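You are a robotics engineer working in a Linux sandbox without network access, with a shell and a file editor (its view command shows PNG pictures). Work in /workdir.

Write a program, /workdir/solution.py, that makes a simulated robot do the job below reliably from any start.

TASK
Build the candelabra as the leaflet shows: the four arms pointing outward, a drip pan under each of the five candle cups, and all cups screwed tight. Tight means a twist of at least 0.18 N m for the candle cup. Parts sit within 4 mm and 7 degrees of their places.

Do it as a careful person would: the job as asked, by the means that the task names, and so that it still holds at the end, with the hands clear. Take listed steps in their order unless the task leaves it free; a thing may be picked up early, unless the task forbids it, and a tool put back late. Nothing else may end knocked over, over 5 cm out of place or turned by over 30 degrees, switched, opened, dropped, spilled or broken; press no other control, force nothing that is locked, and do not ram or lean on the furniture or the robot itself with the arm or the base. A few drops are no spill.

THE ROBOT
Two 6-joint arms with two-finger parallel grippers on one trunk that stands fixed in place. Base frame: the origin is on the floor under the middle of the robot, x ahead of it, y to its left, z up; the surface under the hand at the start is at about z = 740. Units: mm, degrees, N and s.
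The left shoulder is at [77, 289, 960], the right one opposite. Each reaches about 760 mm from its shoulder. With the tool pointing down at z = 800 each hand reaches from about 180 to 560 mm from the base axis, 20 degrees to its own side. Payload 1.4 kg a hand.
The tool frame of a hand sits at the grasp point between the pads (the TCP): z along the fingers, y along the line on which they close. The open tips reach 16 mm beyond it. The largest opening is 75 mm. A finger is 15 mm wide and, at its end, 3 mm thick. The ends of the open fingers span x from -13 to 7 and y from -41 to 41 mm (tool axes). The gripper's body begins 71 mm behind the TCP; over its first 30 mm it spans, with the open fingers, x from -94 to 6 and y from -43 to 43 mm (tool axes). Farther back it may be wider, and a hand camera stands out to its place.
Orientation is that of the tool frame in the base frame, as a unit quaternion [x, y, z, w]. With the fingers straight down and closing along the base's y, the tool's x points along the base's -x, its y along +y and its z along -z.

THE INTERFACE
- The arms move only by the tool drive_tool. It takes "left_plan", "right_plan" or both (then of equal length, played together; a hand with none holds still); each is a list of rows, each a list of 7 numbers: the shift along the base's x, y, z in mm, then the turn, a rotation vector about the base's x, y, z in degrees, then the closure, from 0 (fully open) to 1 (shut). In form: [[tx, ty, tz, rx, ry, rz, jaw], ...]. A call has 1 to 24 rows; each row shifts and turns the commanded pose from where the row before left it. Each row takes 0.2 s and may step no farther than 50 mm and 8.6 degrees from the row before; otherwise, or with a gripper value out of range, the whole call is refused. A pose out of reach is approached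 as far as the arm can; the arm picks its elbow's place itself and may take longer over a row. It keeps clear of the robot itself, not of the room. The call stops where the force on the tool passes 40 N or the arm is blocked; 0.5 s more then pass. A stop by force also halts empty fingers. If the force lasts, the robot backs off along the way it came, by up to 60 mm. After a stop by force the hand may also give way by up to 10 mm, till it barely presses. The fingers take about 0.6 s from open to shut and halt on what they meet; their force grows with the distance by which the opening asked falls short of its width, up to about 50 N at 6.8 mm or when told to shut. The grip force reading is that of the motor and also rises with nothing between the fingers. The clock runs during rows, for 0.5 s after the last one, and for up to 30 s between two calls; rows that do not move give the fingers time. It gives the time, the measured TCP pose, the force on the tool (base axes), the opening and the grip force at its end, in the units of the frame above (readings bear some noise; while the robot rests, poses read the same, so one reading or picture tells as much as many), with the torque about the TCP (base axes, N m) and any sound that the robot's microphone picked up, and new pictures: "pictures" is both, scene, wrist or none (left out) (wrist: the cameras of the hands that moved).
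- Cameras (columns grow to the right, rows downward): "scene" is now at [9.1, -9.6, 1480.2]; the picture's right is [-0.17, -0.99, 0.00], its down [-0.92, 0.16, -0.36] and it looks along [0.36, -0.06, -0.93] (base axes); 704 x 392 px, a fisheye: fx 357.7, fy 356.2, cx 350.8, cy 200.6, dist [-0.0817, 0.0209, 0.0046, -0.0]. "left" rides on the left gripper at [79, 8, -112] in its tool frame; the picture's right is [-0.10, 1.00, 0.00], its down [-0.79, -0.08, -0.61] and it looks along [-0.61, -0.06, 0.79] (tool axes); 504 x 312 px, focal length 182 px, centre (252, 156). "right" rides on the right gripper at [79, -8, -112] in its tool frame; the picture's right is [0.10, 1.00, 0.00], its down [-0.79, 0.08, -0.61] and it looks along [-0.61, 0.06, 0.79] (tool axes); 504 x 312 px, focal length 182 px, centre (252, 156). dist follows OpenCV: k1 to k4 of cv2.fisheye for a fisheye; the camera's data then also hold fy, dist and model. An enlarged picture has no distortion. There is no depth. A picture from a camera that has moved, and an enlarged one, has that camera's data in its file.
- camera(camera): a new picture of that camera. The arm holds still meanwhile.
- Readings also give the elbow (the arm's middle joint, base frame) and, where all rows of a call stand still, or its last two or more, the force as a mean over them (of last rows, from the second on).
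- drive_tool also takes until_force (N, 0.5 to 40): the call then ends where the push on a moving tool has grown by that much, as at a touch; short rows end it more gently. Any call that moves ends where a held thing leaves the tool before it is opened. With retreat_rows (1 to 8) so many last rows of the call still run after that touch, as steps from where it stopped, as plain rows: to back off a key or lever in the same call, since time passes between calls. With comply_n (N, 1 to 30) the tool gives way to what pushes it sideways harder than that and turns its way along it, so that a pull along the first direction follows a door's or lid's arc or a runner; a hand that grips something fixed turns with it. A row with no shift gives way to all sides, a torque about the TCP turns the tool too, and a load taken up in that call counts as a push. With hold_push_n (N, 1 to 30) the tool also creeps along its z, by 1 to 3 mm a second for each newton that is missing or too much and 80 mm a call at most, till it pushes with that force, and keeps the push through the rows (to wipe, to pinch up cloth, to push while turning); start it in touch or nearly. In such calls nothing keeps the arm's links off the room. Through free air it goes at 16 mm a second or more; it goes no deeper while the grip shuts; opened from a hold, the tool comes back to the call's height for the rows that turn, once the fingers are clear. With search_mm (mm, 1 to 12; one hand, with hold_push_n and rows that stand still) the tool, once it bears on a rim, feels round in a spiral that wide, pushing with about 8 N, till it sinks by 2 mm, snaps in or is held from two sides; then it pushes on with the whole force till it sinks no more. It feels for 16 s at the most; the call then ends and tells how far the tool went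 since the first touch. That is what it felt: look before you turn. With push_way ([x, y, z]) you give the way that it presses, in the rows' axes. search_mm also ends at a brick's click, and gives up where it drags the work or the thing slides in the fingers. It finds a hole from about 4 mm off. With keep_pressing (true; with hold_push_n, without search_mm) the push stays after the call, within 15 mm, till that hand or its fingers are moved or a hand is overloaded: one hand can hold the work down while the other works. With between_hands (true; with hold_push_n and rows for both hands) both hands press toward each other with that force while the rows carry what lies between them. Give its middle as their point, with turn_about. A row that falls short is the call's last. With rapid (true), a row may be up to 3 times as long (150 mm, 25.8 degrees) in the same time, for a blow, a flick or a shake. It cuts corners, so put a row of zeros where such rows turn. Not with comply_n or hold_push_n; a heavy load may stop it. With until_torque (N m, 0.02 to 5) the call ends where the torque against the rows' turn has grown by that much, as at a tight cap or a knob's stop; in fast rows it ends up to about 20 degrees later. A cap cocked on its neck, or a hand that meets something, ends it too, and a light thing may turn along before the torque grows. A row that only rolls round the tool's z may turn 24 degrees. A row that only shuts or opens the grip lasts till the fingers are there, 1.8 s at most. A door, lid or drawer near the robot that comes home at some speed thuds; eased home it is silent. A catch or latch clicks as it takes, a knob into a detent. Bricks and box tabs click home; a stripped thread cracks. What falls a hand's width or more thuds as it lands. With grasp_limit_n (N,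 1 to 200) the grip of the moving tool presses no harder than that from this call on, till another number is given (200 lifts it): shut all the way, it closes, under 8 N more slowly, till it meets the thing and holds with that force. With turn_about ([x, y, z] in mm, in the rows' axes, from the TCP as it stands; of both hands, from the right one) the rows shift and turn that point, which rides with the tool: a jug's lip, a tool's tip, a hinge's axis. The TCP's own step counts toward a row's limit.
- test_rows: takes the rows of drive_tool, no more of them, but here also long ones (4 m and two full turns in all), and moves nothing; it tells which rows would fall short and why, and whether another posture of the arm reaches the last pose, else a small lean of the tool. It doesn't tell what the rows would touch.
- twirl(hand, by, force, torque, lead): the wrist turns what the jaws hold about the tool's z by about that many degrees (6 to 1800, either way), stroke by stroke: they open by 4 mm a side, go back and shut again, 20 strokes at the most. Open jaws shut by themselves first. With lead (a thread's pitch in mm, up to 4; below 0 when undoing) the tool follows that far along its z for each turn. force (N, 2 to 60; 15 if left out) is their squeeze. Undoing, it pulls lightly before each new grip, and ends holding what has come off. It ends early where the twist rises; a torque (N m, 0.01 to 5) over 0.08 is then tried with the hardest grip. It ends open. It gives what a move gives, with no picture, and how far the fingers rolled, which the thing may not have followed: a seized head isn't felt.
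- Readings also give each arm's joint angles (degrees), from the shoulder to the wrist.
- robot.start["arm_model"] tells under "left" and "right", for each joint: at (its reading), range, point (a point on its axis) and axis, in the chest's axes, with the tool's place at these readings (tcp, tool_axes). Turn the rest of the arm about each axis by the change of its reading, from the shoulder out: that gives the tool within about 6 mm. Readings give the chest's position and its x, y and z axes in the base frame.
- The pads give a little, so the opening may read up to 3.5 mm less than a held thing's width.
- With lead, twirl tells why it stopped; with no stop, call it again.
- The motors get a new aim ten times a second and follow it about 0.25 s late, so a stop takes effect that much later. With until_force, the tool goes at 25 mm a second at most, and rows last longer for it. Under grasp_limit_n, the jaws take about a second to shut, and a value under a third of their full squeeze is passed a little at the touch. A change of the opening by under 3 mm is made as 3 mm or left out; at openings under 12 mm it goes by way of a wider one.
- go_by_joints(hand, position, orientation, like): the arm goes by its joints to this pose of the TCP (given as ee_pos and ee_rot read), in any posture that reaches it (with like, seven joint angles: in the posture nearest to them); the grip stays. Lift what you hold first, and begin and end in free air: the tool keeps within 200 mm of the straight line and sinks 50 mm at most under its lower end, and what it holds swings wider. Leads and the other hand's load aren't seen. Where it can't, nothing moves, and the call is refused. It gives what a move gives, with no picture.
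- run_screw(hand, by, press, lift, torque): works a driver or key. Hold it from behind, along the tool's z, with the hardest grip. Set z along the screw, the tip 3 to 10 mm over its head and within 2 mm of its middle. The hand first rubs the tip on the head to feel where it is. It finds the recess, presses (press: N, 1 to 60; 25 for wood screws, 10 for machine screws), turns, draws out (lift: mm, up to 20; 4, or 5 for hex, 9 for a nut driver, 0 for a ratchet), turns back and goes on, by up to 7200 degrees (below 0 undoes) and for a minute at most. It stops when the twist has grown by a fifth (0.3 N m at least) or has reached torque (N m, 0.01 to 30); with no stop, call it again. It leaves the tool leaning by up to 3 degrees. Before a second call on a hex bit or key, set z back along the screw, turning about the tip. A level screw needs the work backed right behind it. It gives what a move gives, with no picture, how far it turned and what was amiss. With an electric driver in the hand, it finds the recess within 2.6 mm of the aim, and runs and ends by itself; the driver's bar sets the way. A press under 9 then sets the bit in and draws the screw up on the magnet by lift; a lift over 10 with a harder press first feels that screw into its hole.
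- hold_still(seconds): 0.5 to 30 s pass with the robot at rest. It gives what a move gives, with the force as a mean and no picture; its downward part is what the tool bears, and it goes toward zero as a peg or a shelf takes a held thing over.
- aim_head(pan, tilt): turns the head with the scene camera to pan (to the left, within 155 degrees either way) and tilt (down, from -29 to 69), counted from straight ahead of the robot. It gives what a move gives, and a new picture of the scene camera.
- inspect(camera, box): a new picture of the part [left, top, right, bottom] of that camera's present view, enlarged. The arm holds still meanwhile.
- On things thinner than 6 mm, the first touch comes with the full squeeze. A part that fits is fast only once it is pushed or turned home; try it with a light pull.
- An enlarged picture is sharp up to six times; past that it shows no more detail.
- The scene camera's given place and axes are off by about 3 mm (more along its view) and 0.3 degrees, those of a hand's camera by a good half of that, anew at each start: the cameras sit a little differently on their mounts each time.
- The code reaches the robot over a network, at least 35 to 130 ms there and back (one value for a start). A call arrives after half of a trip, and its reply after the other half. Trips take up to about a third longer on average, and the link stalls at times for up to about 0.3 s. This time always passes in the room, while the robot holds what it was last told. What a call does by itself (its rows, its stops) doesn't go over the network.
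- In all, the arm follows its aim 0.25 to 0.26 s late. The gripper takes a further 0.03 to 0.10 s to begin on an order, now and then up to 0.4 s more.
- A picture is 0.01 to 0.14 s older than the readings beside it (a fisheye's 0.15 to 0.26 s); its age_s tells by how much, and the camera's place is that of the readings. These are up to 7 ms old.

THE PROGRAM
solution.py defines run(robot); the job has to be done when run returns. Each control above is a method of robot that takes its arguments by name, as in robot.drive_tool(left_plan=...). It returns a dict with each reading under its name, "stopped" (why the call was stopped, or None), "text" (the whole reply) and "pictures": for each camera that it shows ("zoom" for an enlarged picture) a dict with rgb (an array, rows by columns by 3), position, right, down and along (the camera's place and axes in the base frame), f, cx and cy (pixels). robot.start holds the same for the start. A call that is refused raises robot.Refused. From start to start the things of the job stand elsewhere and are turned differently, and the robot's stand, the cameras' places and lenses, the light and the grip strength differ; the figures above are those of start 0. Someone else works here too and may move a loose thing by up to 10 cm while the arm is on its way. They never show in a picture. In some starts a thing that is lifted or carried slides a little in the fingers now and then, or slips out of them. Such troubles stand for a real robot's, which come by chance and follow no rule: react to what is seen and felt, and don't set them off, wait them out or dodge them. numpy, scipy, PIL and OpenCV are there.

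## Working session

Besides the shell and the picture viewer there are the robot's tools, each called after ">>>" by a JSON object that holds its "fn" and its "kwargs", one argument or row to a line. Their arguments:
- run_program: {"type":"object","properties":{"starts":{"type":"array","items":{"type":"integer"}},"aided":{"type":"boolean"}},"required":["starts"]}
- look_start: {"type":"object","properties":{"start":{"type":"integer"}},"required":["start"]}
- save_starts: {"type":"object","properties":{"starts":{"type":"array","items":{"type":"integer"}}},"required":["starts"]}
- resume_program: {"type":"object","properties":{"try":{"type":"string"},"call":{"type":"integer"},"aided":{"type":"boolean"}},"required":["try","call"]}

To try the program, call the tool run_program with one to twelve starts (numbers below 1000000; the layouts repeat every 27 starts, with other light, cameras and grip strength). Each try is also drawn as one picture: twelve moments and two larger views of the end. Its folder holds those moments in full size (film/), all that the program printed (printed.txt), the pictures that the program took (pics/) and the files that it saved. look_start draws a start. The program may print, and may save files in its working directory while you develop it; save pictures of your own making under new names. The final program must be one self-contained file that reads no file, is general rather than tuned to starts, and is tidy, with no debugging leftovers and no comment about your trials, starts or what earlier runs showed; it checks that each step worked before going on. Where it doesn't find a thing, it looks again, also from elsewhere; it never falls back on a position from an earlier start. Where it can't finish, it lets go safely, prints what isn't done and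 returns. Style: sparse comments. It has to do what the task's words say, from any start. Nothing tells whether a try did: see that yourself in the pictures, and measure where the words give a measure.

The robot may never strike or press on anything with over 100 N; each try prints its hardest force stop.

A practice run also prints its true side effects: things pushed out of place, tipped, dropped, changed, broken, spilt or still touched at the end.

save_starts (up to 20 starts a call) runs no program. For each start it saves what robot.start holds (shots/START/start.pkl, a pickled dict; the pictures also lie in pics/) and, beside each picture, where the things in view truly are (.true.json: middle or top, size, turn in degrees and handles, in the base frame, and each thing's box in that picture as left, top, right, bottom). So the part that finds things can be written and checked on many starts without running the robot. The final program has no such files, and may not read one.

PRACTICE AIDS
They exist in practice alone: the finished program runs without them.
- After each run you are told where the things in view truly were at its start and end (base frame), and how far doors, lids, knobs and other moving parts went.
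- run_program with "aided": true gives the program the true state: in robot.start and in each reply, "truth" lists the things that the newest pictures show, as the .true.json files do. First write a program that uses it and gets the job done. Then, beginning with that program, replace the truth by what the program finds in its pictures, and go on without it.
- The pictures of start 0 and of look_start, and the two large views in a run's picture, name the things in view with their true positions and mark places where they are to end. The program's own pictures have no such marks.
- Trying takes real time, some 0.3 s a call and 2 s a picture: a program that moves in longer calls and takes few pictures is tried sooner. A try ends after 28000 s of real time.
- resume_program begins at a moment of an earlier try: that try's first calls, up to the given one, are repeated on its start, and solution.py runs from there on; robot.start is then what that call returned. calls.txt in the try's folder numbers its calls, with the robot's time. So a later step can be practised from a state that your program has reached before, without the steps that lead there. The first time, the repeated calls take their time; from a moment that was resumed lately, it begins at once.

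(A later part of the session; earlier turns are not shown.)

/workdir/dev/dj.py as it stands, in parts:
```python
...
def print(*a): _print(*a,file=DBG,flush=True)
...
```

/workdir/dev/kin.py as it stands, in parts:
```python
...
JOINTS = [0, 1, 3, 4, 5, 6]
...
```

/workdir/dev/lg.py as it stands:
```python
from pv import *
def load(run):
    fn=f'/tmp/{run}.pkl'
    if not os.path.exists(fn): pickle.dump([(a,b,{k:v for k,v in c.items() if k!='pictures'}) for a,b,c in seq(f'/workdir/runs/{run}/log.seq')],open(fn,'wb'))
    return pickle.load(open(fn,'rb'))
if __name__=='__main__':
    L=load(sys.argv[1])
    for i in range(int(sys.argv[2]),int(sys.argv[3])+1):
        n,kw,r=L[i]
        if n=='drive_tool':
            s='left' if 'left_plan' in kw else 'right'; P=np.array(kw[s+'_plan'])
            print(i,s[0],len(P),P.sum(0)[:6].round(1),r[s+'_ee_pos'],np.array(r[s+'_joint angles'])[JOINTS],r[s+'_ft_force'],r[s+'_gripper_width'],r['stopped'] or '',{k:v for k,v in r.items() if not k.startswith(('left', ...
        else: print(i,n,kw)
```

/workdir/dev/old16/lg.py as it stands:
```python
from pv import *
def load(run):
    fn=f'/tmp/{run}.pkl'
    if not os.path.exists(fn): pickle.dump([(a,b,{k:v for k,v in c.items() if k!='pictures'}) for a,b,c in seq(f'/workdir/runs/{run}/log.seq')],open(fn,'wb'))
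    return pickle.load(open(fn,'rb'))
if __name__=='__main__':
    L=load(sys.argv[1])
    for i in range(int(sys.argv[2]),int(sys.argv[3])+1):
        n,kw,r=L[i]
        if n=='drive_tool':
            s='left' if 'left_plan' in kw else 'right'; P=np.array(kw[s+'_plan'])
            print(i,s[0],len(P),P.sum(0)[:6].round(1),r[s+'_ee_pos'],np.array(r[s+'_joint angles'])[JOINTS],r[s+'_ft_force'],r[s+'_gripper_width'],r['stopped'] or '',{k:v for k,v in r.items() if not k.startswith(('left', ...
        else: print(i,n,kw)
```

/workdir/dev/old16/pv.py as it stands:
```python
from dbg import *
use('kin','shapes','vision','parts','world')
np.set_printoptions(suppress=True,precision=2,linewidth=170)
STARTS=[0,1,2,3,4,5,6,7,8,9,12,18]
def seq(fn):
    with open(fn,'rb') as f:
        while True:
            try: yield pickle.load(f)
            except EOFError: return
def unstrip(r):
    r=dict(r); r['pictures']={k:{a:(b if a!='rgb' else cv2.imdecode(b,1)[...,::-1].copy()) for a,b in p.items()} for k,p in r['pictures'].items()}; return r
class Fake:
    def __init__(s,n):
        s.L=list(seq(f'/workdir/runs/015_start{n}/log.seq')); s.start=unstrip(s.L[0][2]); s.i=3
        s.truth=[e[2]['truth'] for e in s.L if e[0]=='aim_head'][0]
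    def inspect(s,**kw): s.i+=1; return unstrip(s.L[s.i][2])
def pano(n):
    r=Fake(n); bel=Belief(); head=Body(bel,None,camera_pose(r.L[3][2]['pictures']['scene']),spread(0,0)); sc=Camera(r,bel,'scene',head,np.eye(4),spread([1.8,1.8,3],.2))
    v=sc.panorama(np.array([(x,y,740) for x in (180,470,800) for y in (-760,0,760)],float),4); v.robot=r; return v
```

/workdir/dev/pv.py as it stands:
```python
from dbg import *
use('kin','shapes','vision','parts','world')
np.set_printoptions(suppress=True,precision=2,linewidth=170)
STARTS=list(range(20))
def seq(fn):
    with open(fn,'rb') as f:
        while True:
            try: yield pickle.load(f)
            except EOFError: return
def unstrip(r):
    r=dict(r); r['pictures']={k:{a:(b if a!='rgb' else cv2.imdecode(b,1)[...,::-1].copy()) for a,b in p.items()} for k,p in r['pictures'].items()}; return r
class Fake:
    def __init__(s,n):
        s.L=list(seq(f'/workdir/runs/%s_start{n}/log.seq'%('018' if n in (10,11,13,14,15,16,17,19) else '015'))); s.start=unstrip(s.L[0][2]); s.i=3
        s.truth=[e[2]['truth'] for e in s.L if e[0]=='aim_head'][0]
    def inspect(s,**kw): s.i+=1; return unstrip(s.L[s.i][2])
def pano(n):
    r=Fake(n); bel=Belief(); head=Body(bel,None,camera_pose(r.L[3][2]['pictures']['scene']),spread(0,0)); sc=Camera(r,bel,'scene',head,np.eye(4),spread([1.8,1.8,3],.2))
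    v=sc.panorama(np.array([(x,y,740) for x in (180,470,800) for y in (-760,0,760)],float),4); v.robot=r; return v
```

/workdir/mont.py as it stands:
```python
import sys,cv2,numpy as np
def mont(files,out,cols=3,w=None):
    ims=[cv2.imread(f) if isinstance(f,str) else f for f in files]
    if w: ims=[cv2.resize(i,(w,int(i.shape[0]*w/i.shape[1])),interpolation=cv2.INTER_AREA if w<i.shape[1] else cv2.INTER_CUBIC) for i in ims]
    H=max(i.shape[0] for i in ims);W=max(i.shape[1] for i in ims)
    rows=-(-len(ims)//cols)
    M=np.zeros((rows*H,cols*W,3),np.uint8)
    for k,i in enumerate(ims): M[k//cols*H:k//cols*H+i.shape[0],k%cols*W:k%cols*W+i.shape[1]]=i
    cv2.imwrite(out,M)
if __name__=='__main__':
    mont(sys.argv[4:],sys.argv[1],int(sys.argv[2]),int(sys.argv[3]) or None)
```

```bash
cd /workdir/dev; awk '$1+0>=100 || f {f=1; print}' ../runs/019_start7/dbg.txt | grep -n "" | sed -n 1,110p | cut -c1-190 | grep -v "     m .* scene" | head -100
```

```text
1:106 t139   measure [  2.02 152.55   0.25] [ -1.71   0.98 152.55] sd [0.35 0.48 0.53] F [ 0.4 -0.3 -1.2] w 28.5
2:     p 107 l 1 [436.3 -16.4 944.9] st [ 3.  -3.1  3.8] F [ 0.3 -0.1 -1.4] T 0.0 w 28.5 el 99 off [ -0.32   0.1  149.09]
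3:     p 108 l 1 [437.1 -16.5 943.1] st [ 2.6 -3.1  4.1] F [-1.   0.7 -1.3] T 0.0 w 28.5 el 99 off [  0.34   0.03 147.28]
4:     p 109 l 1 [437.4 -17.2 939.8] st [ 2.3 -2.4  4.9] F [-0.5  0.7 -0.7] T 0.01 w 28.5 el 99 off [  0.59  -0.64 143.99]
5:     p 110 l 1 [437.4 -17.2 939.3] st [ 2.3 -2.4  2.9] F [-0.7  1.4  4.7] T -0.01 w 28.5 el 99 off [  0.65  -0.61 143.49]
6:     p 111 l 1 [438.8 -16.5 938.5] st [ 0.9 -3.1  1.2] F [-2.1  2.5  5.9] T -0.02 w 28.5 el 100 off [  2.15   0.03 142.68]
7:     p 112 l 1 [439.  -16.7 939. ] st [ 2.4 -2.9  2.6] F [-3.2  2.4 -1. ] T 0.0 w 28.5 el 99 off [  2.31  -0.2  143.19]
8:     m 113 left foot q0.96 n21 [0.59 1.39 0.07] [-0.16  0.13  0.74] 
9:     m 113 left stem q0.74 n36 [ 0.49 -0.52 -0.05] [2.31 1.92 1.25] 
10:     m 114 right foot q0.92 n20 [ 0.14  0.   -0.03] [-0.01  0.01  0.33] 
11:     m 114 right stem q0.72 n10 [0.11 0.04 0.07] [ 1.16  1.13 -0.09] 
12:114 t144   measure [  0.89 143.42   2.41] [  0.69  -0.62 143.42] sd [0.32 0.45 0.54] F [-3.2  2.4 -1. ] w 28.5
13:     p 115 l 1 [438.2 -17.5 939.3] st [ 2.4 -3.   3.2] F [-1.7  1.6  0.1] T 0.02 w 28.5 el 99 off [  0.88  -0.41 143.63]
14:     p 116 l 2 [437.1 -16.1 945.4] st [ 1.9 -3.4  6.3] F [-0.5  0.7 -2.4] T 0.03 w 28.5 el 101 off [  0.32   0.5  149.85]
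15:     p 117 l 1 [436.9 -16.8 948.7] st [ 1.7 -3.   6.1] F [ 0.1 -1.3 -1. ] T 0.01 w 28.5 el 102 off [  0.29  -0.35 153.24]
16:     m 118 left stem q0.72 n53 [ 0.31 -0.35 -0.11] [0.88 0.73 2.8 ] 
17:     m 119 left foot q0.95 n22 [-0.22  0.48  0.21] [0.01 0.02 0.55] 
18:     m 119 left stem q0.77 n33 [ 0.45 -0.49 -0.12] [0.4  0.51 0.69] 
19:     m 120 right foot q0.93 n21 [ 0.13  0.2  -0.27] [ 0.03 -0.    0.09] 
20:     m 120 right stem q0.76 n5 [-0.17  0.22 -0.55] [ 0.02 -0.03  0.  ] 
21:120 t148   measure [  0.29 152.89   0.86] [ -0.02  -0.32 152.89] sd [0.37 0.48 0.52] F [ 0.1 -1.3 -1. ] w 28.5
22:     p 121 l 1 [435.8 -15.8 945.3] st [ 2.5 -3.4  5.7] F [-1.3  1.8 -2.9] T 0.02 w 28.5 el 104 off [ -0.88   0.17 149.9 ]
23:     p 122 l 1 [436.6 -16.8 943.8] st [ 2.5 -2.8  4.9] F [ 0.5 -0.6 -1.1] T 0.01 w 28.5 el 103 off [ -0.04  -0.76 148.39]
24:     p 123 l 1 [437.4 -16.5 942.9] st [ 1.7 -2.5  4.9] F [ 0.4  0.5 -1.2] T 0.01 w 28.5 el 103 off [  0.83  -0.25 147.44]
25:     p 124 l 1 [436.7 -15.7 942.2] st [ 1.7 -3.   5.6] F [ 1.2 -2.  -1.9] T 0.01 w 28.5 el 104 off [  0.05   0.51 146.76]
26:     p 125 l 1 [436.3 -16.2 942. ] st [ 2.  -3.   6.6] F [ 0.3 -1.5 -0.9] T 0.03 w 28.5 el 104 off [ -0.22   0.03 146.57]
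27:     p 126 l 1 [437.  -15.6 940.9] st [ 1.3 -3.6  5.2] F [ 0.7 -0.1  0. ] T 0.04 w 28.5 el 104 off [  0.51   0.56 145.46]
28:     p 127 l 1 [436.7 -16.8 939.1] st [ 1.6 -2.4  4.5] F [-0.5  0.4  0.9] T 0.03 w 28.5 el 104 off [  0.26  -0.67 143.68]
29:     p 128 l 1 [436.6 -17.2 938.5] st [ 1.7 -2.   2.6] F [-2.3  1.9  4.8] T -0.03 w 28.5 el 105 off [  0.21  -1.13 143.1 ]
30:     p 129 l 1 [436.3 -17.5 939.9] st [ 2.2 -2.7  4.2] F [-1.2  1.4 -2.4] T -0.02 w 28.5 el 104 off [ -0.09  -1.43 144.49]
31:     m 130 left foot q0.94 n22 [-1.67 -0.64  0.04] [0.01 0.01 0.26] 
32:     m 130 left stem q0.79 n35 [ 0.46 -0.43 -0.07] [ 0.43  0.31 -2.37] 
33:     m 131 right foot q0.93 n21 [ 0.17 -0.05 -0.  ] [-0.02 -0.05  0.21] 
34:     m 131 right stem q0.82 n9 [0.06 0.07 0.35] [-0.   -0.1  -0.03] 
35:131 t156   measure [  1.21 144.77   0.54] [  1.17  -0.46 144.77] sd [0.35 0.5  0.52] F [-1.2  1.4 -2.4] w 28.5
36:     p 132 l 1 [437.9 -16.6 941.4] st [ 1.2 -2.9  4.8] F [-0.5  0.2 -1.7] T 0.03 w 28.5 el 104 off [  1.66  -0.57 146.07]
37:     p 133 l 1 [436.1 -16.6 947.5] st [ 1.5 -2.4  5.7] F [ 0.2  0.5 -2.6] T -0.05 w 28.5 el 103 off [ -0.21  -0.39 152.1 ]
38:     m 134 left stem q0.72 n52 [ 0.08 -0.09 -0.06] [0.34 0.27 0.71] 
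39:     m 135 left foot q0.95 n22 [-0.37  0.36  0.25] [ 0.09 -0.03  0.54] 
40:     m 135 left stem q0.78 n34 [ 0.22 -0.25 -0.05] [ 0.04  0.25 -1.84] 
41:     m 136 right foot q0.93 n21 [ 0.19  0.23 -0.43] [ 0.08 -0.02 -0.39] 
42:     m 136 right stem q0.79 n6 [-0.06  0.07 -0.44] [-0.01 -0.14 -0.  ] 
43:136 t158   measure [  0.37 151.79   0.54] [ -0.19  -0.33 151.79] sd [0.33 0.45 0.48] F [ 0.2  0.5 -2.6] w 28.5
44:     p 137 l 1 [437.4 -15.8 946.5] st [ 1.7 -2.6  4.1] F [ 2.  -0.3 -1.7] T 0.01 w 28.5 el 103 off [  1.02   0.24 151.03]
45:     p 138 l 1 [436.9 -15.4 942. ] st [ 2.4 -3.1  5.1] F [-0.4 -1.4 -0.6] T 0.01 w 28.2 el 104 off [  0.43   0.47 146.58]
46:     p 139 l 1 [438.3 -16.  943.7] st [ 1.7 -3.1  4.3] F [ 1.7 -2.  -0.8] T -0.04 w 28.5 el 104 off [  1.92  -0.12 148.26]
47:     p 140 l 1 [436.6 -15.7 941.4] st [ 2.7 -3.4  5.9] F [ 1.9  0.  -1.6] T 0.01 w 28.5 el 104 off [  0.13   0.27 145.97]
48:     p 141 l 1 [437.4 -15.8 942.2] st [ 3.  -3.6  6.6] F [ 2.4 -0.6 -1.1] T -0.03 w 28.5 el 104 off [  1.07   0.18 146.75]
49:     p 142 l 1 [438.1 -16.5 941.7] st [ 2.3 -2.9  4.6] F [-0.2  0.6 -1.2] T -0.02 w 28.2 el 104 off [  1.84  -0.53 146.25]
50:     p 143 l 1 [437.9 -16.5 939.6] st [ 2.5 -2.9  4.2] F [-1.5  1.1  3.8] T -0.02 w 28.2 el 105 off [  1.65  -0.58 144.18]
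51:     p 144 l 1 [437.9 -16.7 939.7] st [ 3.  -3.4  5.5] F [-2.   0.4 -1.8] T 0.03 w 28.2 el 104 off [  1.58  -0.7  144.24]
52:     m 145 left foot q0.95 n22 [-0.53  0.3   0.03] [-0.01  0.05  0.32] 
53:     m 145 left stem q0.78 n35 [ 0.14 -0.15 -0.01] [ 0.07  0.23 -3.14] 
54:     m 146 right foot q0.93 n22 [ 0.23 -0.09  0.01] [-0.01 -0.02  0.16] 
55:     m 146 right stem q0.85 n9 [-0.19  0.27  0.47] [-0.22 -0.26 -0.04] 
56:146 t165   measure [  1.57 144.66   0.32] [  1.53  -0.57 144.66] sd [0.35 0.5  0.49] F [-2.   0.4 -1.8] w 28.2
57:     p 147 l 1 [438.1 -16.1 940.4] st [ 1.4 -2.9  5.3] F [ 1.1 -0.5  1.5] T -0.03 w 28.2 el 105 off [  1.79  -0.16 145.09]
58:     p 148 l 2 [436.  -17.3 948. ] st [ 1.9 -1.7  5.6] F [ 2.3 -1.4 -1.9] T -0.05 w 28.2 el 103 off [ -0.43  -1.25 152.62]
59:     m 149 left stem q0.72 n52 [ 0.11 -0.06 -0.04] [0.29 0.03 1.18] 
60:     m 150 left foot q0.95 n22 [-0.44  0.22  0.35] [ 0.1  -0.02  0.52] 
61:     m 150 left stem q0.78 n33 [ 0.21 -0.25 -0.05] [-0.05  0.03  4.17] 
62:     m 151 right foot q0.93 n21 [ 0.16  0.04 -0.19] [ 0.06  0.03 -0.34] 
63:     m 151 right stem q0.81 n6 [-0.05  0.03 -0.56] [-0.   -0.14 -0.06] 
64:151 t168   measure [  1.07 152.15   0.2 ] [ -0.21  -1.08 152.15] sd [0.33 0.45 0.46] F [ 2.3 -1.4 -1.9] w 28.2
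65:     p 152 l 1 [434.2 -14.6 944.6] st [ 3. -3.  6.] F [ 1.7 -0.9 -1.4] T -0.01 w 28.2 el 104 off [ -2.2    1.46 149.1 ]
66:     p 153 l 1 [434.5 -15.2 943.6] st [ 3.6 -3.8  5.4] F [-0.9 -0.1 -0.1] T 0.0 w 28.2 el 104 off [ -1.86   0.84 148.12]
67:     p 154 l 1 [436.2 -16.1 943.6] st [ 2.7 -3.7  4.8] F [ 0.2  0.4 -1.6] T 0.02 w 28.2 el 104 off [ -0.22  -0.21 148.14]
68:     p 155 l 1 [434.9 -16.4 941.8] st [ 3.1 -3.2  6. ] F [ 1.7 -2.  -0.9] T 0.04 w 28.2 el 104 off [ -1.59  -0.61 146.36]
69:     p 156 l 1 [436.3 -16.8 944.3] st [ 2.1 -2.3  4.6] F [ 0.1  1.3 -1. ] T -0.01 w 28.2 el 104 off [ -0.16  -0.92 148.8 ]
70:     p 157 l 1 [436.  -16.3 941.7] st [ 2.4 -2.8  4.7] F [-0.9  0.7 -1.9] T 0.03 w 28.2 el 104 off [ -0.52  -0.36 146.21]
71:     p 158 l 1 [437.  -16.8 939.7] st [ 1.4 -2.3  4.2] F [ 0.3  1.  -0.2] T -0.02 w 28.2 el 104 off [  0.59  -0.88 144.22]
72:     p 159 l 1 [437.3 -16.7 939. ] st [ 1.1 -2.4  2.4] F [-2.   2.1  3.8] T 0.03 w 28.2 el 104 off [  0.93  -0.8  143.52]
73:     p 160 l 1 [437.4 -16.6 939.4] st [ 1.9 -2.4  3.3] F [-2.   2.2  0.4] T -0.02 w 28.2 el 104 off [  1.02  -0.7  143.93]
74:     m 161 left foot q0.93 n22 [0.55 1.56 0.03] [0.03 0.05 0.51] 
75:     m 161 left stem q0.79 n35 [ 0.17 -0.19 -0.01] [ 0.4   0.42 -3.11] 
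76:     m 162 right foot q0.94 n21 [ 0.27 -0.11  0.01] [0.01 0.01 0.09] 
77:     m 162 right stem q0.78 n9 [0.14 0.09 0.73] [-0.05  0.01 -0.06] 
78:162 t176   measure [  1.73 144.62   0.11] [  0.1   -1.78 144.62] sd [0.37 0.48 0.46] F [-2.   2.2  0.4] w 28.2
79:     p 163 l 1 [436.2 -17.1 940.6] st [ 2.2 -2.1  5.1] F [ 0.6 -1.  -1.2] T -0.01 w 28.2 el 104 off [ -0.23  -1.23 145.2 ]
80:     p 164 l 1 [437.  -16.2 946.9] st [ 1.6 -1.8  6.6] F [ 1.2  0.2 -2.2] T 0.02 w 28.2 el 103 off [  0.53  -0.44 151.49]
81:     m 165 left stem q0.71 n52 [ 0.03  0.01 -0.02] [ 0.23  0.12 -2.44] 
82:     m 166 left foot q0.95 n23 [0.45 1.09 0.35] [0.01 0.1  0.41] 
83:     m 166 left stem q0.78 n33 [ 0.12 -0.16 -0.09] [0.25 0.25 4.29] 
84:     m 167 right foot q0.92 n21 [ 0.24  0.05 -0.21] [ 0.03 -0.01  0.14] 
85:     m 167 right stem q0.82 n6 [-0.04 -0.03 -0.69] [ 0.15 -0.06 -0.07] 
86:167 t178   measure [  1.05 150.93   0.46] [ -0.13  -1.07 150.93] sd [0.33 0.44 0.44] F [ 1.2  0.2 -2.2] w 28.2
87:     p 168 l 1 [435.  -14.5 945. ] st [ 2.9 -1.8  6.5] F [ 0.7 -0.7 -0.5] T 0.0 w 28.2 el 105 off [ -1.39   1.11 149.56]
88:     p 169 l 1 [436.3 -13.6 944.4] st [ 3.  -2.7  5.1] F [-0.4 -0.5 -0.5] T -0.04 w 28.2 el 105 off [  0.01   2.01 148.99]
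89:     p 170 l 1 [436.2 -15.  943.1] st [ 3.1 -2.2  4.9] F [-0.2  0.4 -1.1] T 0.02 w 28.2 el 105 off [ -0.06   0.63 147.67]
90:     p 171 l 1 [436.4 -14.6 942. ] st [ 3.1 -2.1  5.9] F [ 0.1  0.  -2.4] T 0.01 w 28.2 el 105 off [  0.09   1.1  146.47]
91:     p 172 l 1 [437.1 -14.5 942.3] st [ 2.3 -2.1  6.5] F [ 0.   1.2 -0.9] T 0.03 w 28.2 el 105 off [  0.82   1.13 146.88]
92:     p 173 l 1 [437.5 -14.1 941.4] st [ 1.9 -2.5  4.9] F [ 0.5 -0.1 -1.5] T -0.02 w 28.2 el 105 off [  1.18   1.59 145.96]
93:     p 174 l 1 [437.1 -15.1 939.8] st [ 2.3 -1.5  4. ] F [ 1.  -1.   0.1] T -0.05 w 28.2 el 105 off [  0.86   0.48 144.41]
94:     p 175 l 1 [436.8 -16.  938.9] st [ 2.6 -0.6  2.4] F [-0.3  0.1  2.9] T -0.05 w 28.2 el 106 off [  0.64  -0.54 143.53]
95:     p 176 l 1 [436.3 -17.1 939.4] st [ 2.8 -1.   5.1] F [-1.3  1.2 -2. ] T -0.01 w 28.2 el 105 off [  0.09  -1.54 144.  ]
96:     m 177 left foot q0.95 n22 [-1.79 -0.9  -0.  ] [ 0.01  0.07 -0.33] 
97:     m 177 left stem q0.79 n35 [ 0.17 -0.13  0.01] [ 0.29  0.2  -3.33] 
98:     m 178 right foot q0.93 n21 [ 0.31 -0.12  0.01] [-0.02 -0.05  0.26] 
99:     m 178 right stem q0.76 n9 [-0.06  0.19  0.59] [-0.39 -0.19 -0.07] 
100:178 t187   measure [  1.28 144.52   0.54] [  1.32  -0.31 144.52] sd [0.34 0.5  0.44] F [-1.3  1.2 -2. ] w 28.2
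```

```bash
cd /workdir/dev; ls ../runs/019_start15 | grep -v "^v" ; python3 /workdir/mont.py /tmp/a.png 2 900 ../runs/019_start15/film/$(ls ../runs/019_start15/film | tail -1) ../runs/019_start15/film/$(ls ../runs/019_start15/film | sed -n 6p); ls ../runs/019_start15/film
```

```text
calls.txt
dbg.txt
film
film.png
log.seq
pics
printed.txt
solution.py
00_0s.png
01_49s.png
02_83s.png
03_144s.png
04_237s.png
05_333s.png
06_517s.png
07_675s.png
08_836s.png
09_1045s.png
10_1225s.png
11_1461s.png
```

```bash
cd /workdir/dev; python3 - <<'E'
from lg import *
L=load('019_start7')
np.set_printoptions(suppress=True,precision=2,linewidth=200)
prev=None
for i in range(100,178):
    n,kw,r=L[i]
    p=np.array(r['left_ee_pos']) if 'left_ee_pos' in r else None
    if n=='drive_tool':
        P=np.array(kw['left_plan'])
        print(i,len(P),P.sum(0)[:6].round(2),'got',(p-prev).round(1),np.array(r['left_joint angles'])[JOINTS],r['left_ft_force'])
    elif p is not None and np.abs(p-prev).max()>0.05: print(i,n,(p-prev).round(1))
    if p is not None: prev=p
print(L[110][2]['text'])
E
```

```text
Traceback (most recent call last):
  File "<stdin>", line 10, in <module>
TypeError: unsupported operand type(s) for -: 'float' and 'NoneType'
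```

```bash
cd /workdir/dev; python3 - <<'E'
from lg import *
L=load('019_start7')
np.set_printoptions(suppress=True,precision=2,linewidth=200)
prev=np.zeros(3)
for i in range(100,178):
    n,kw,r=L[i]
    p=np.array(r['left_ee_pos']) if 'left_ee_pos' in r else None
    if n=='drive_tool':
        P=np.array(kw['left_plan'])
        print(i,len(P),P.sum(0)[:6].round(2),'got',(p-prev).round(1),np.array(r['left_joint angles'])[JOINTS],r['left_ft_force'])
    elif p is not None and np.abs(p-prev).max()>0.05: print(i,n,(p-prev).round(1))
    if p is not None: prev=p
print(L[110][2]['text'])
E
```

```text
102 3 [  0.07  -0.44 -23.32  -0.3    0.08   0.1 ] got [437.7 -21.4 958.6] [40.5 18.7 97.7 16.8 89.7 -2.1] [-0.1, 0.3, -1.1]
103 1 [-0.73 -0.24 -2.62 -0.17 -0.01  0.01] got [-1.7 -0.2 -3. ] [40.6 18.6 98.4 16.2 89.7 -2.1] [0.4, -0.3, -1.2]
107 1 [ 1.73 -0.94 -3.06 -0.25 -0.02  0.16] got [ 1.3 -0.7 -3.5] [40.5 18.9 99.2 14.7 89.5 -2. ] [0.3, -0.1, -1.4]
108 1 [ 0.43 -0.25 -1.57  0.23  0.23  0.22] got [ 0.8 -0.2 -1.8] [40.5 19.4 98.7 15.1 89.5 -2. ] [-1.0, 0.7, -1.3]
109 1 [ 0.   0.  -2.5  0.   0.   0. ] got [ 0.3 -0.7 -3.3] [40.5 19.7 99.  14.6 89.5 -2. ] [-0.5, 0.7, -0.7]
110 1 [ 0.   0.  -2.5  0.   0.   0. ] got [ 0.   0.  -0.5] [40.5 19.7 99.1 14.4 89.5 -2. ] [-0.7, 1.4, 4.7]
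111 1 [ 0.   0.  -2.5  0.   0.   0. ] got [ 1.4  0.7 -0.8] [40.4 19.7 99.5 13.7 89.6 -1.9] [-2.1, 2.5, 5.9]
112 1 [ 1.69  0.    1.92  0.   -0.   -0.  ] got [ 0.2 -0.2  0.5] [40.3 19.8 99.1 14.1 89.5 -2. ] [-3.2, 2.4, -1.0]
115 1 [ 0.14  0.09  0.81 -0.    0.    0.  ] got [0.2 0.2 0.2] [40.3 19.8 99.1 14.1 89.4 -2. ] [-1.7, 1.6, 0.1]
116 2 [-1.58  1.18  9.35 -1.75 -1.66 -0.12] got [-1.1  1.5  6.2] [ 40.2  18.  101.2  12.   89.3  -1.9] [-0.5, 0.7, -2.4]
117 1 [-0.48 -0.33  3.15 -0.44 -0.41 -0.13] got [-0.3 -0.7  3.4] [ 40.3  17.5 101.5  11.5  89.3  -1.9] [0.1, -1.3, -1.0]
121 1 [-0.09  0.6  -3.45 -0.77 -0.4  -0.05] got [-0.9  1.  -3.1] [ 40.   16.9 103.7   8.9  88.6  -1.7] [-1.3, 1.8, -2.9]
122 1 [ 0.82 -0.41 -2.36  0.43 -0.15  0.2 ] got [ 0.8 -1.  -1.5] [ 40.1  17.3 103.4   8.9  88.7  -1.7] [0.5, -0.6, -1.1]
123 1 [ 0.02  0.59 -0.86  0.29 -0.09  0.25] got [ 0.8  0.3 -0.9] [ 40.2  17.5 103.3   9.   89.3  -1.7] [0.4, 0.5, -1.2]
124 1 [-0.79  0.29  0.04 -0.14 -0.03 -0.25] got [-0.7  0.8 -0.7] [ 40.1  17.3 103.7   8.8  89.2  -1.7] [1.2, -2.0, -1.9]
125 1 [-0.09 -0.51  0.74 -0.08 -0.16 -0.19] got [-0.4 -0.5 -0.2] [ 40.2  17.3 103.9   8.5  89.2  -2. ] [0.3, -1.5, -0.9]
126 1 [ 0.   0.  -2.5  0.   0.   0. ] got [ 0.7  0.6 -1.1] [ 40.1  17.3 104.2   7.9  89.2  -2. ] [0.7, -0.1, 0.0]
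127 1 [ 0.   0.  -2.5  0.   0.   0. ] got [-0.3 -1.2 -1.8] [ 40.2  17.5 104.5   7.2  89.   -2. ] [-0.5, 0.4, 0.9]
128 1 [ 0.   0.  -2.5  0.   0.   0. ] got [-0.1 -0.4 -0.6] [ 40.3  17.5 104.6   7.1  89.1  -2. ] [-2.3, 1.9, 4.8]
129 1 [ 0.28 -1.    3.02 -0.   -0.    0.  ] got [-0.3 -0.3  1.4] [ 40.3  17.4 104.5   7.3  89.1  -2. ] [-1.2, 1.4, -2.4]
132 1 [-0.56 -0.27  1.9  -0.    0.    0.  ] got [ 0.5 -0.1  1.3] [ 40.2  17.4 104.3   7.5  89.   -2. ] [-0.5, 0.2, -1.7]
133 1 [-1.44  0.51  6.98  0.04  0.53  0.24] got [-1.8  0.   6.1] [ 40.5  17.  103.    9.7  89.5  -1.6] [0.2, 0.5, -2.6]
137 1 [ 1.48  0.51 -2.34 -0.53  0.01 -0.16] got [ 1.3  0.7 -0.8] [ 40.2  17.1 103.2   9.3  89.1  -1.7] [2.0, -0.3, -1.7]
138 1 [ 0.19 -0.19 -3.56 -0.19 -0.12 -0.12] got [-0.5  0.4 -4.5] [ 40.   17.1 104.3   7.8  88.4  -1.7] [-0.4, -1.4, -0.6]
139 1 [ 0.69 -0.59  0.94  0.17 -0.21  0.2 ] got [ 1.4 -0.6  1.7] [ 40.   17.3 103.7   8.2  88.6  -1.6] [1.7, -2.0, -0.8]
140 1 [-0.71  0.01 -0.76  0.17 -0.04  0.08] got [-1.7  0.3 -2.3] [ 40.1  17.2 104.2   8.   88.7  -1.7] [1.9, 0.0, -1.6]
141 1 [ 0.99 -0.29  1.54 -0.06 -0.23  0.12] got [ 0.7 -0.1  0.8] [ 40.3  17.1 104.3   7.8  89.2  -1.5] [2.4, -0.6, -1.1]
142 1 [ 0.   0.  -2.5  0.   0.   0. ] got [ 0.7 -0.7 -0.5] [ 40.3  17.3 104.3   7.4  89.2  -1.5] [-0.2, 0.6, -1.2]
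143 1 [ 0.   0.  -2.5  0.   0.   0. ] got [-0.2  0.  -2.1] [ 40.3  17.4 104.8   6.8  89.2  -1.5] [-1.5, 1.1, 3.8]
144 1 [ 0.47 -0.7   1.43 -0.    0.    0.  ] got [ 0.  -0.2  0.1] [ 40.3  17.5 104.4   7.2  89.3  -1.5] [-2.0, 0.4, -1.8]
147 1 [-1.39  1.08  0.11  0.    0.   -0.  ] got [0.2 0.5 0.4] [ 40.2  17.3 104.8   6.8  89.2  -1.5] [1.1, -0.5, 1.5]
148 2 [-1.56 -0.    7.97  0.4   0.44 -0.17] got [-2.1 -1.2  7.6] [ 40.5  16.9 103.2   9.3  89.4  -1.5] [2.3, -1.4, -1.9]
152 1 [-0.84  1.11 -2.71 -0.14  0.14 -0.12] got [-1.9  2.5 -3.1] [ 40.5  16.5 104.2   8.9  89.3  -1.5] [1.7, -0.9, -1.4]
153 1 [ 1.07 -1.4  -1.62 -0.29  0.04 -0.18] got [ 0.4 -0.6 -1. ] [ 40.4  16.8 104.1   8.8  89.   -1.6] [-0.9, -0.1, -0.1]
154 1 [ 0.67 -0.8  -0.62 -0.26 -0.04  0.01] got [ 1.6 -0.9  0. ] [ 40.3  17.  104.1   8.3  88.9  -1.3] [0.2, 0.4, -1.6]
155 1 [-0.93  0.1  -0.62  0.2   0.01 -0.08] got [-1.3 -0.4 -1.8] [ 40.4  17.1 104.3   8.1  88.7  -1.4] [1.7, -2.0, -0.9]
156 1 [ 0.37  0.5   1.18  0.16 -0.09  0.18] got [ 1.4 -0.4  2.5] [ 40.4  17.1 103.6   8.8  88.9  -1.5] [0.1, 1.3, -1.0]
157 1 [ 0.   0.  -2.5  0.   0.   0. ] got [-0.3  0.5 -2.6] [ 40.3  17.3 103.8   8.6  88.9  -1.5] [-0.9, 0.7, -1.9]
158 1 [ 0.   0.  -2.5  0.   0.   0. ] got [ 1.  -0.5 -2. ] [ 40.4  17.6 104.1   7.8  89.1  -1.5] [0.3, 1.0, -0.2]
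159 1 [ 0.   0.  -2.5  0.   0.   0. ] got [ 0.3  0.1 -0.7] [ 40.3  17.6 104.2   7.6  89.1  -1.5] [-2.0, 2.1, 3.8]
160 1 [ 0.99  0.1   1.21 -0.   -0.    0.  ] got [0.1 0.1 0.4] [ 40.3  17.6 104.2   7.7  89.1  -1.5] [-2.0, 2.2, 0.4]
163 1 [-0.05  0.81  2.39 -0.    0.    0.  ] got [-0.3  0.5  0.6] [ 40.3  17.5 104.1   7.9  89.1  -1.5] [0.6, -1.0, -1.2]
164 1 [ 0.21  1.25  7.84 -0.02 -0.19 -0.22] got [0.8 0.9 6.3] [ 40.   17.  103.3   9.1  88.6  -1.7] [1.2, 0.2, -2.2]
168 1 [ 0.04  2.31 -1.46 -0.15 -0.43  0.14] got [-1.3  2.3 -1.4] [ 39.9  16.4 104.6   8.1  88.7  -1.8] [0.7, -0.7, -0.5]
169 1 [ 1.34  0.   -2.07  0.04 -0.22  0.19] got [ 1.3  0.9 -0.6] [ 39.8  16.5 104.8   7.7  88.6  -1.9] [-0.4, -0.5, -0.5]
170 1 [ 0.04 -0.9  -1.47  0.08  0.04  0.05] got [-0.1 -1.4 -1.3] [ 39.9  16.8 104.8   7.3  88.7  -1.9] [-0.2, 0.4, -1.1]
171 1 [ 0.14  0.5  -0.17  0.08  0.04  0.05] got [ 0.2  0.4 -1.2] [ 39.9  16.9 104.8   7.4  88.7  -2. ] [0.1, 0.0, -2.4]
172 1 [-0.06  0.1   1.03 -0.11 -0.05  0.08] got [0.7 0.1 0.4] [ 39.8  16.9 104.7   7.4  88.7  -2. ] [0.0, 1.2, -0.9]
173 1 [ 0.   0.  -2.5  0.   0.   0. ] got [ 0.4  0.4 -0.9] [ 39.7  17.  104.7   7.3  88.7  -2. ] [0.5, -0.1, -1.5]
174 1 [ 0.   0.  -2.5  0.   0.   0. ] got [-0.4 -1.  -1.6] [ 39.8  17.1 105.2   6.5  88.6  -2. ] [1.0, -1.0, 0.1]
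175 1 [ 0.   0.  -2.5  0.   0.   0. ] got [-0.3 -0.9 -0.9] [ 39.9  17.  105.8   5.6  88.5  -1.9] [-0.3, 0.1, 2.9]
176 1 [-0.34 -1.51  3.13 -0.01 -0.   -0.  ] got [-0.5 -1.1  0.5] [ 40.1  17.2 105.2   6.3  88.7  -1.8] [-1.3, 1.2, -2.0]
clock: 142.7
left_ee_pos: [438.4, -23.2, 946.5]
left_ee_rot: [0.334, 0.855, -0.134, 0.374]
left_ft_force: [-0.7, 1.4, 4.7]
left_torque: [0.05, 0.14, -0.01]
left_gripper_width: 28.5
left_grip_force: 51.7
left_joint angles: [40.5, 19.7, 0.0, 99.1, 14.4, 89.5, -2.0]
left_elbow: [143.1, 229.1, 1209.0]
right_ee_pos: [389.8, -276.1, 989.8]
right_ee_rot: [-0.376, 0.834, 0.182, 0.361]
right_ft_force: [-0.7, 0.3, -0.2]
right_torque: [0.01, -0.04, 0.04]
right_gripper_width: 74.6
right_grip_force: 0.0
right_joint angles: [-10.3, -6.2, 0.0, 115.0, 43.5, 49.6, -48.5]
right_elbow: [52.1, -298.0, 1222.1]
left joints allow a turn about the tool's z of: [120.0, -120.0]
chest position: [0.0, 0.2, 959.9]
chest axes: [[1.0, 0.0, 0.0001], [0.0, 1.0, -0.0001], [-0.0001, 0.0001, 1.0]]
head pan, tilt: [-0.1, 59.9]
```

```bash
cd /workdir/dev; sh(){ awk -v a=$2 -v b=$3 '{n=($1=="m"||$1=="p")?$2:$1+0; if(n>0)c=n; if(c>=a&&c<=b)print}' ../runs/$1/dbg.txt | cut -c1-170; }; sh 019_start11 250 310 | grep -v " m .* \(foot\|bead\|stem\) "; cat > sh.sh <<'E'
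#!/bin/bash
awk -v a=$2 -v b=$3 '{n=($1=="m"||$1=="p")?$2:$1+0; if(n>0)c=n; if(c>=a&&c<=b)print}' /workdir/runs/$1/dbg.txt | cut -c1-170
E
chmod +x sh.sh
```

```text
     p 250 r 21 [ 492.9 -512.8  828.5] st [-0.6 -1.2 -0. ] F [-0.8  1.2  0.8] T 0.02 w 23.2 el 92
     m 251 right arm q0.72 n58 [1.17 0.44 0.62] [-0.34  0.05  0.28] 
     p 252 r 5 [ 505.4 -518.5  780.5] st [ 0.  -1.3  0.9] F [-1.8  1.   0.1] T 0.06 w 23.2 el 91
     m 253 right arm q0.74 n76 [-0.17 -0.51 -0.56] [-0.34  0.08 -0.  ] 
     p 254 r 4 [ 511.1 -520.9  763.2] st [-0.4 -1.6  1.1] F [-2.1  0.5  0.4] T 0.01 w 23.2 el 90
     p 255 r 2 [ 511.4 -521.4  762.9] st [-0.7 -1.1  1.4] F [-1.1  0.9 -0.5] T 0.0 w 6.5 el 89
255 t311   width 6.5 7.2 [-1.1  0.9 -0.5]
     p 256 r 7 [ 493.9 -512.5  822.7] st [ 0.1 -1.6  3.5] F [-0.1 -0.7 -0.3] T 0.04 w 6.5 el 93
     m 257 right arm q0.83 n67 [-0.61 -0.15  0.  ] [ 0.04 -0.21 -1.67] 
257 t313 INSERT arm [372. -57. 839.]
     travel right [343. -23. 916.]
     p 258 l 13 [ 239.7  370.5 1149.8] st [-1.7  0.5  0.7] F [0.1 2.  1.3] T -0.07 w 75.0 el 94
     p 260 r 36 [344.  -23.6 917.8] st [-0.5 -1.4  1.9] F [ 1.9  2.5 -0.9] T -0.02 w 6.5 el 79 off [-8.19 10.04 55.7 ]
     m 261 right arm q0.74 n60 [-0.42  0.17  0.15] [-0.01  0.01 -0.4 ] 
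     m 262 left foot+ q0.00 n0 [0. 0. 0.] [0. 0. 0.] BAD
     m 263 right foot+ q0.70 n130 [-1.14 -2.    2.3 ] [-0.34 -0.02 -1.27] 
     m 264 right hub q0.79 n52 [ 0.88 -0.51 -0.34] [ 0.21 -1.14  0.58] 
     m 264 right arm q0.70 n67 [-0.47 -0.2  -0.56] [ 1.53 -1.72 -0.45] 
     p 265 r 4 [351.9 -34.2 893.5] st [ 0.3 -1.1  1.6] F [-0.7  0.6 -0.3] T -0.01 w 6.5 el 85 off [-1.14 -0.56 31.45]
     m 266 right arm q0.74 n60 [-0.2   0.02  0.09] [ 0.01 -0.05 -0.27] 
     m 267 right hub q0.80 n23 [-0.24  0.39 -0.97] [-0.15 -0.63  0.27] 
     m 267 right arm q0.72 n60 [ 0.21 -0.42 -0.74] [-0.06 -0.36  1.41] 
     m 267 right arm q0.74 n45 [-0.03  0.2   0.09] [0.06 0.04 0.24] 
     m 268 left hub q0.00 n0 [0. 0. 0.] [0. 0. 0.] BAD
     m 268 left arm q0.00 n0 [0. 0. 0.] [0. 0. 0.] BAD
     m 268 left arm q0.00 n0 [0. 0. 0.] [0. 0. 0.] BAD
     m 269 scene hub q0.85 n22 [-0.53  0.19 -0.53] [ 0.37 -1.19 -0.11] 
     m 269 scene arm q0.66 n69 [-0.14 -0.49  0.32] [0.32 0.05 0.92] 
     m 269 scene arm q0.66 n15 [ 0.15 -0.18  0.02] [ 0.07 -0.16  0.01] 
269 t328   measure [ 0.91 32.34  0.14] [-0.69 -1.28 32.32] sd [0.7  0.59 0.56] F [-0.7  0.6 -0.3] w 6.5
     p 270 r 1 [351.3 -34.  890.3] st [ 0.  -1.1  0.8] F [ 0.7  0.4 -0.3] T 0.01 w 6.5 el 85 off [-0.34 -0.44 28.23]
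     p 271 r 1 [351.9 -34.  886.8] st [-0.8 -1.1  1.5] F [0.6 2.8 1.8] T 0.02 w 6.5 el 86 off [ 0.52 -0.29 24.91]
     p 272 r 1 [350.9 -34.1 887.6] st [-0.6 -1.   1.5] F [-0.7 -0.8 -0.6] T -0.02 w 6.5 el 86 off [-0.76 -0.53 25.51]
     p 273 r 1 [351.9 -33.6 886.2] st [-1.6 -1.5  0.4] F [-0.6  1.6  4.4] T -0.04 w 6.5 el 86 off [ 0.38  0.12 24.11]
     p 274 r 1 [352.2 -34.3 886. ] st [-1.9 -0.8 -1.8] F [-1.1  3.4  7.9] T 0.01 w 6.5 el 86 off [ 0.88 -0.63 24.11]
     p 275 r 1 [352.8 -34.7 886.4] st [-1.2 -0.6 -0.1] F [-1.4 -0.1  1.7] T 0.01 w 6.5 el 86 off [ 1.36 -1.1  24.51]
     m 276 right hub q0.78 n20 [0.28 0.34 0.71] [-0.1   0.05  0.04] 
     m 276 right arm q0.73 n61 [ 0.57 -0.11  0.64] [-1.38  1.34  0.18] 
     m 276 right arm q0.76 n49 [-0.93 -0.46  0.09] [-0.02  0.06 -1.93] 
     m 277 left hub q0.00 n0 [0. 0. 0.] [0. 0. 0.] BAD
     m 277 left arm q0.00 n0 [0. 0. 0.] [0. 0. 0.] BAD
     m 277 left arm q0.00 n0 [0. 0. 0.] [0. 0. 0.] BAD
     m 278 scene hub q0.83 n16 [0.29 0.35 0.05] [-0.3   0.08  0.07] 
     m 278 scene arm q0.67 n67 [0.59 0.21 0.7 ] [-0.68  1.13  0.14] 
     m 278 scene arm q0.70 n14 [-0.04  0.32  0.13] [ 0.2  -0.01 -0.11] 
278 t334   measure [ 1.55 24.    0.41] [-0.65 -1.78 23.97] sd [0.67 0.55 0.66] F [-1.4 -0.1  1.7] w 6.5
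     p 279 r 1 [352.8 -34.5 886.4] st [-0.1 -1.   1.2] F [-2.6 -0.4  1.4] T -0.04 w 6.5 el 86 off [-0.39 -1.8  24.18]
     p 280 r 1 [352.1 -33.8 890.5] st [-0.2 -0.7  3.6] F [-0.2 -0.4 -2. ] T -0.01 w 6.5 el 85 off [-0.59 -0.77 28.4 ]
     p 281 r 1 [351.9 -33.2 893. ] st [-0.2 -1.   3.7] F [ 0.1  0.6 -0.5] T -0.02 w 6.5 el 85 off [-0.5   0.03 30.84]
     m 282 right arm q0.75 n63 [-0.12 -0.22 -0.1 ] [-0.06  0.01 -0.4 ] 
     m 283 right hub q0.78 n22 [-0.17  0.13 -0.7 ] [-0.07 -0.63  0.14] 
     m 283 right arm q0.70 n58 [-0.83  0.37 -0.27] [-0.03 -0.7  -0.12] 
     m 283 right arm q0.74 n48 [ 0.08 -0.18 -0.04] [-0.   -0.01 -0.21] 
     m 284 left hub q0.00 n0 [0. 0. 0.] [0. 0. 0.] BAD
     m 284 left arm q0.00 n0 [0. 0. 0.] [0. 0. 0.] BAD
     m 284 left arm q0.00 n0 [0. 0. 0.] [0. 0. 0.] BAD
     m 285 scene hub q0.83 n22 [-0.01 -0.15 -0.11] [ 0.27 -0.94 -0.21] 
     m 285 scene arm q0.65 n69 [-0.65 -0.16  0.1 ] [ 0.4  -0.23 -0.18] 
     m 285 scene arm q0.71 n15 [ 0.49 -0.64 -0.15] [ 0.19 -0.15  0.01] 
285 t337   measure [ 1.38 31.04  0.37] [ 0.32 -1.4  31.04] sd [0.55 0.46 0.59] F [ 0.1  0.6 -0.5] w 6.5
     p 286 r 1 [351.6 -33.  891. ] st [-0.1 -1.1  2.4] F [ 0.5  0.3 -1.2] T -0.01 w 6.5 el 86 off [-0.59 -0.16 28.68]
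     p 287 r 1 [351.7 -33.9 888.9] st [-0.2 -0.3  1.2] F [ 0.6  0.5 -0.1] T -0.01 w 6.5 el 87 off [-0.32 -1.1  26.81]
     p 288 r 1 [351.  -33.1 887. ] st [ 0.5 -0.1  1.9] F [ 0.2  0.4 -0.9] T 0.06 w 6.5 el 87 off [-1.01 -0.32 24.88]
     p 289 r 1 [352.1 -32.7 887.4] st [ 0.  -0.4  2.1] F [-0.4 -1.1 -1.4] T 0.01 w 6.5 el 87 off [ 0.04  0.01 25.32]
     p 290 r 1 [352.2 -33.3 887. ] st [-0.5 -0.2  2.7] F [-1.9 -1.3 -0.7] T -0.05 w 6.5 el 86 off [-0.04 -0.69 24.9 ]
     p 291 r 1 [352.6 -32.4 886.3] st [-0.9 -1.   0.9] F [ 0.3 -0.1  1.5] T 0.0 w 6.5 el 86 off [ 0.32  0.17 24.23]
     p 292 r 1 [353.  -32.9 885.8] st [-1.3 -0.5 -1. ] F [0.5 1.8 5.2] T -0.02 w 6.5 el 87 off [ 0.97 -0.32 23.84]
     p 293 r 1 [353.5 -33.6 886.3] st [-1.   0.4  1.1] F [-1.5 -0.6 -0.5] T 0.0 w 6.5 el 87 off [ 1.37 -1.04 24.43]
     m 294 right hub q0.79 n19 [ 0.57 -0.56  0.43] [-0.23 -0.02 -0.11] 
     m 294 right arm q0.71 n60 [ 0.48 -0.14  0.25] [-0.87  0.58  0.18] 
     m 294 right arm q0.76 n48 [-0.44  0.33  0.29] [-0.1  -0.11 -0.1 ] 
     m 295 left hub q0.00 n0 [0. 0. 0.] [0. 0. 0.] BAD
     m 295 left arm q0.00 n0 [0. 0. 0.] [0. 0. 0.] BAD
     m 295 left arm q0.00 n0 [0. 0. 0.] [0. 0. 0.] BAD
     m 296 scene hub q0.84 n18 [0.43 0.47 0.12] [-0.28 -0.03  0.02] 
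     m 296 scene arm q0.67 n67 [0.62 0.48 0.43] [-0.48  0.74  0.03] 
     m 296 scene arm q0.69 n12 [-0.21  0.53  0.23] [ 0.08 -0.01 -0.13] 
296 t344   measure [ 0.97 24.21  0.49] [ 0.5  -0.1  24.22] sd [0.68 0.57 0.69] F [-1.5 -0.6 -0.5] w 6.5
     p 297 r 1 [354.2 -33.6 887.6] st [-1.2 -0.1  2.1] F [-0.9 -1.6 -1.5] T -0.01 w 6.5 el 86 off [ 1.48 -1.01 25.84]
     p 298 r 1 [352.3 -32.8 892.2] st [-1.5 -0.7  2.8] F [ 0.5  0.4 -1.3] T -0.03 w 6.5 el 86 off [-0.4   0.18 30.14]
     m 299 right arm q0.76 n64 [ 0.04 -0.07 -0.03] [-0.17  0.03  0.09] 
     m 300 right hub q0.79 n21 [ 0.27 -0.57  0.16] [-0.09 -0.42 -0.01] 
     m 300 right arm q0.73 n60 [-0.39  0.17 -0.46] [ 0.08 -0.71 -0.19] 
     m 300 right arm q0.76 n49 [ 0.02 -0.09 -0.03] [-0.    0.08 -0.1 ] 
     m 301 left hub q0.00 n0 [0. 0. 0.] [0. 0. 0.] BAD
     m 301 left arm q0.00 n0 [0. 0. 0.] [0. 0. 0.] BAD
     m 301 left arm q0.00 n0 [0. 0. 0.] [0. 0. 0.] BAD
     m 302 scene hub q0.82 n21 [ 0.02 -0.04 -0.08] [ 0.24 -0.82 -0.19] 
     m 302 scene arm q0.65 n68 [-0.62 -0.04  0.15] [ 0.41 -0.35 -0.11] 
     m 302 scene arm q0.70 n14 [-0.2   0.02  0.01] [ 0.05 -0.06  0.09] 
302 t347   measure [ 0.65 30.13  0.43] [-0.44  0.27 30.14] sd [0.53 0.45 0.6 ] F [ 0.5  0.4 -1.3] w 6.5
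     p 303 r 1 [352.4 -33.7 890.2] st [-0.6 -0.2  1.9] F [ 1.2  0.7 -0.3] T -0.01 w 6.5 el 86 off [-0.31 -0.74 28.24]
     p 304 r 1 [352.3 -32.4 888.4] st [ 0.4 -1.   0.9] F [ 0.2 -0.5 -1.3] T 0.01 w 6.5 el 87 off [-0.39  0.57 26.37]
     p 305 r 1 [353.8 -33.6 886.8] st [-0.1 -0.6  1.6] F [ 1.   2.2 -0.4] T 0.04 w 6.5 el 87 off [ 1.15 -0.71 24.79]
     p 306 r 1 [353.8 -32.9 886.4] st [-0.6 -0.9  2.7] F [ 1.1  1.1 -0.2] T -0.01 w 6.5 el 87 off [ 1.21  0.07 24.42]
     p 307 r 1 [353.1 -33.5 888. ] st [-0.4 -0.6  2.1] F [-1.4 -0.7 -0.7] T 0.01 w 6.5 el 87 off [ 0.36 -0.67 26.06]
     p 308 r 1 [353.3 -32.9 886.2] st [-0.6 -1.2  1.4] F [0.3 0.5 0.9] T 0.01 w 6.5 el 87 off [ 0.56 -0.06 24.25]
     p 309 r 1 [354.2 -33.3 885.5] st [-1.5 -0.8 -0.4] F [1.  2.5 4.4] T -0.03 w 6.5 el 87 off [ 1.61 -0.47 23.72]
     p 310 r 1 [354.6 -33.6 885.8] st [-0.8 -0.2  0.8] F [-0.6 -1.5 -0.2] T -0.02 w 6.5 el 87 off [ 1.97 -0.85 23.99]
```

```bash
cd /workdir/runs/019_start11; ls pics | sed -n 1,5p; python3 /workdir/mont.py /tmp/a.png 2 900 v0276.jpg v0278.jpg v0294.jpg v0296.jpg
```

```text
000_left.json
000_left.png
000_right.json
000_right.png
000_scene.json
```

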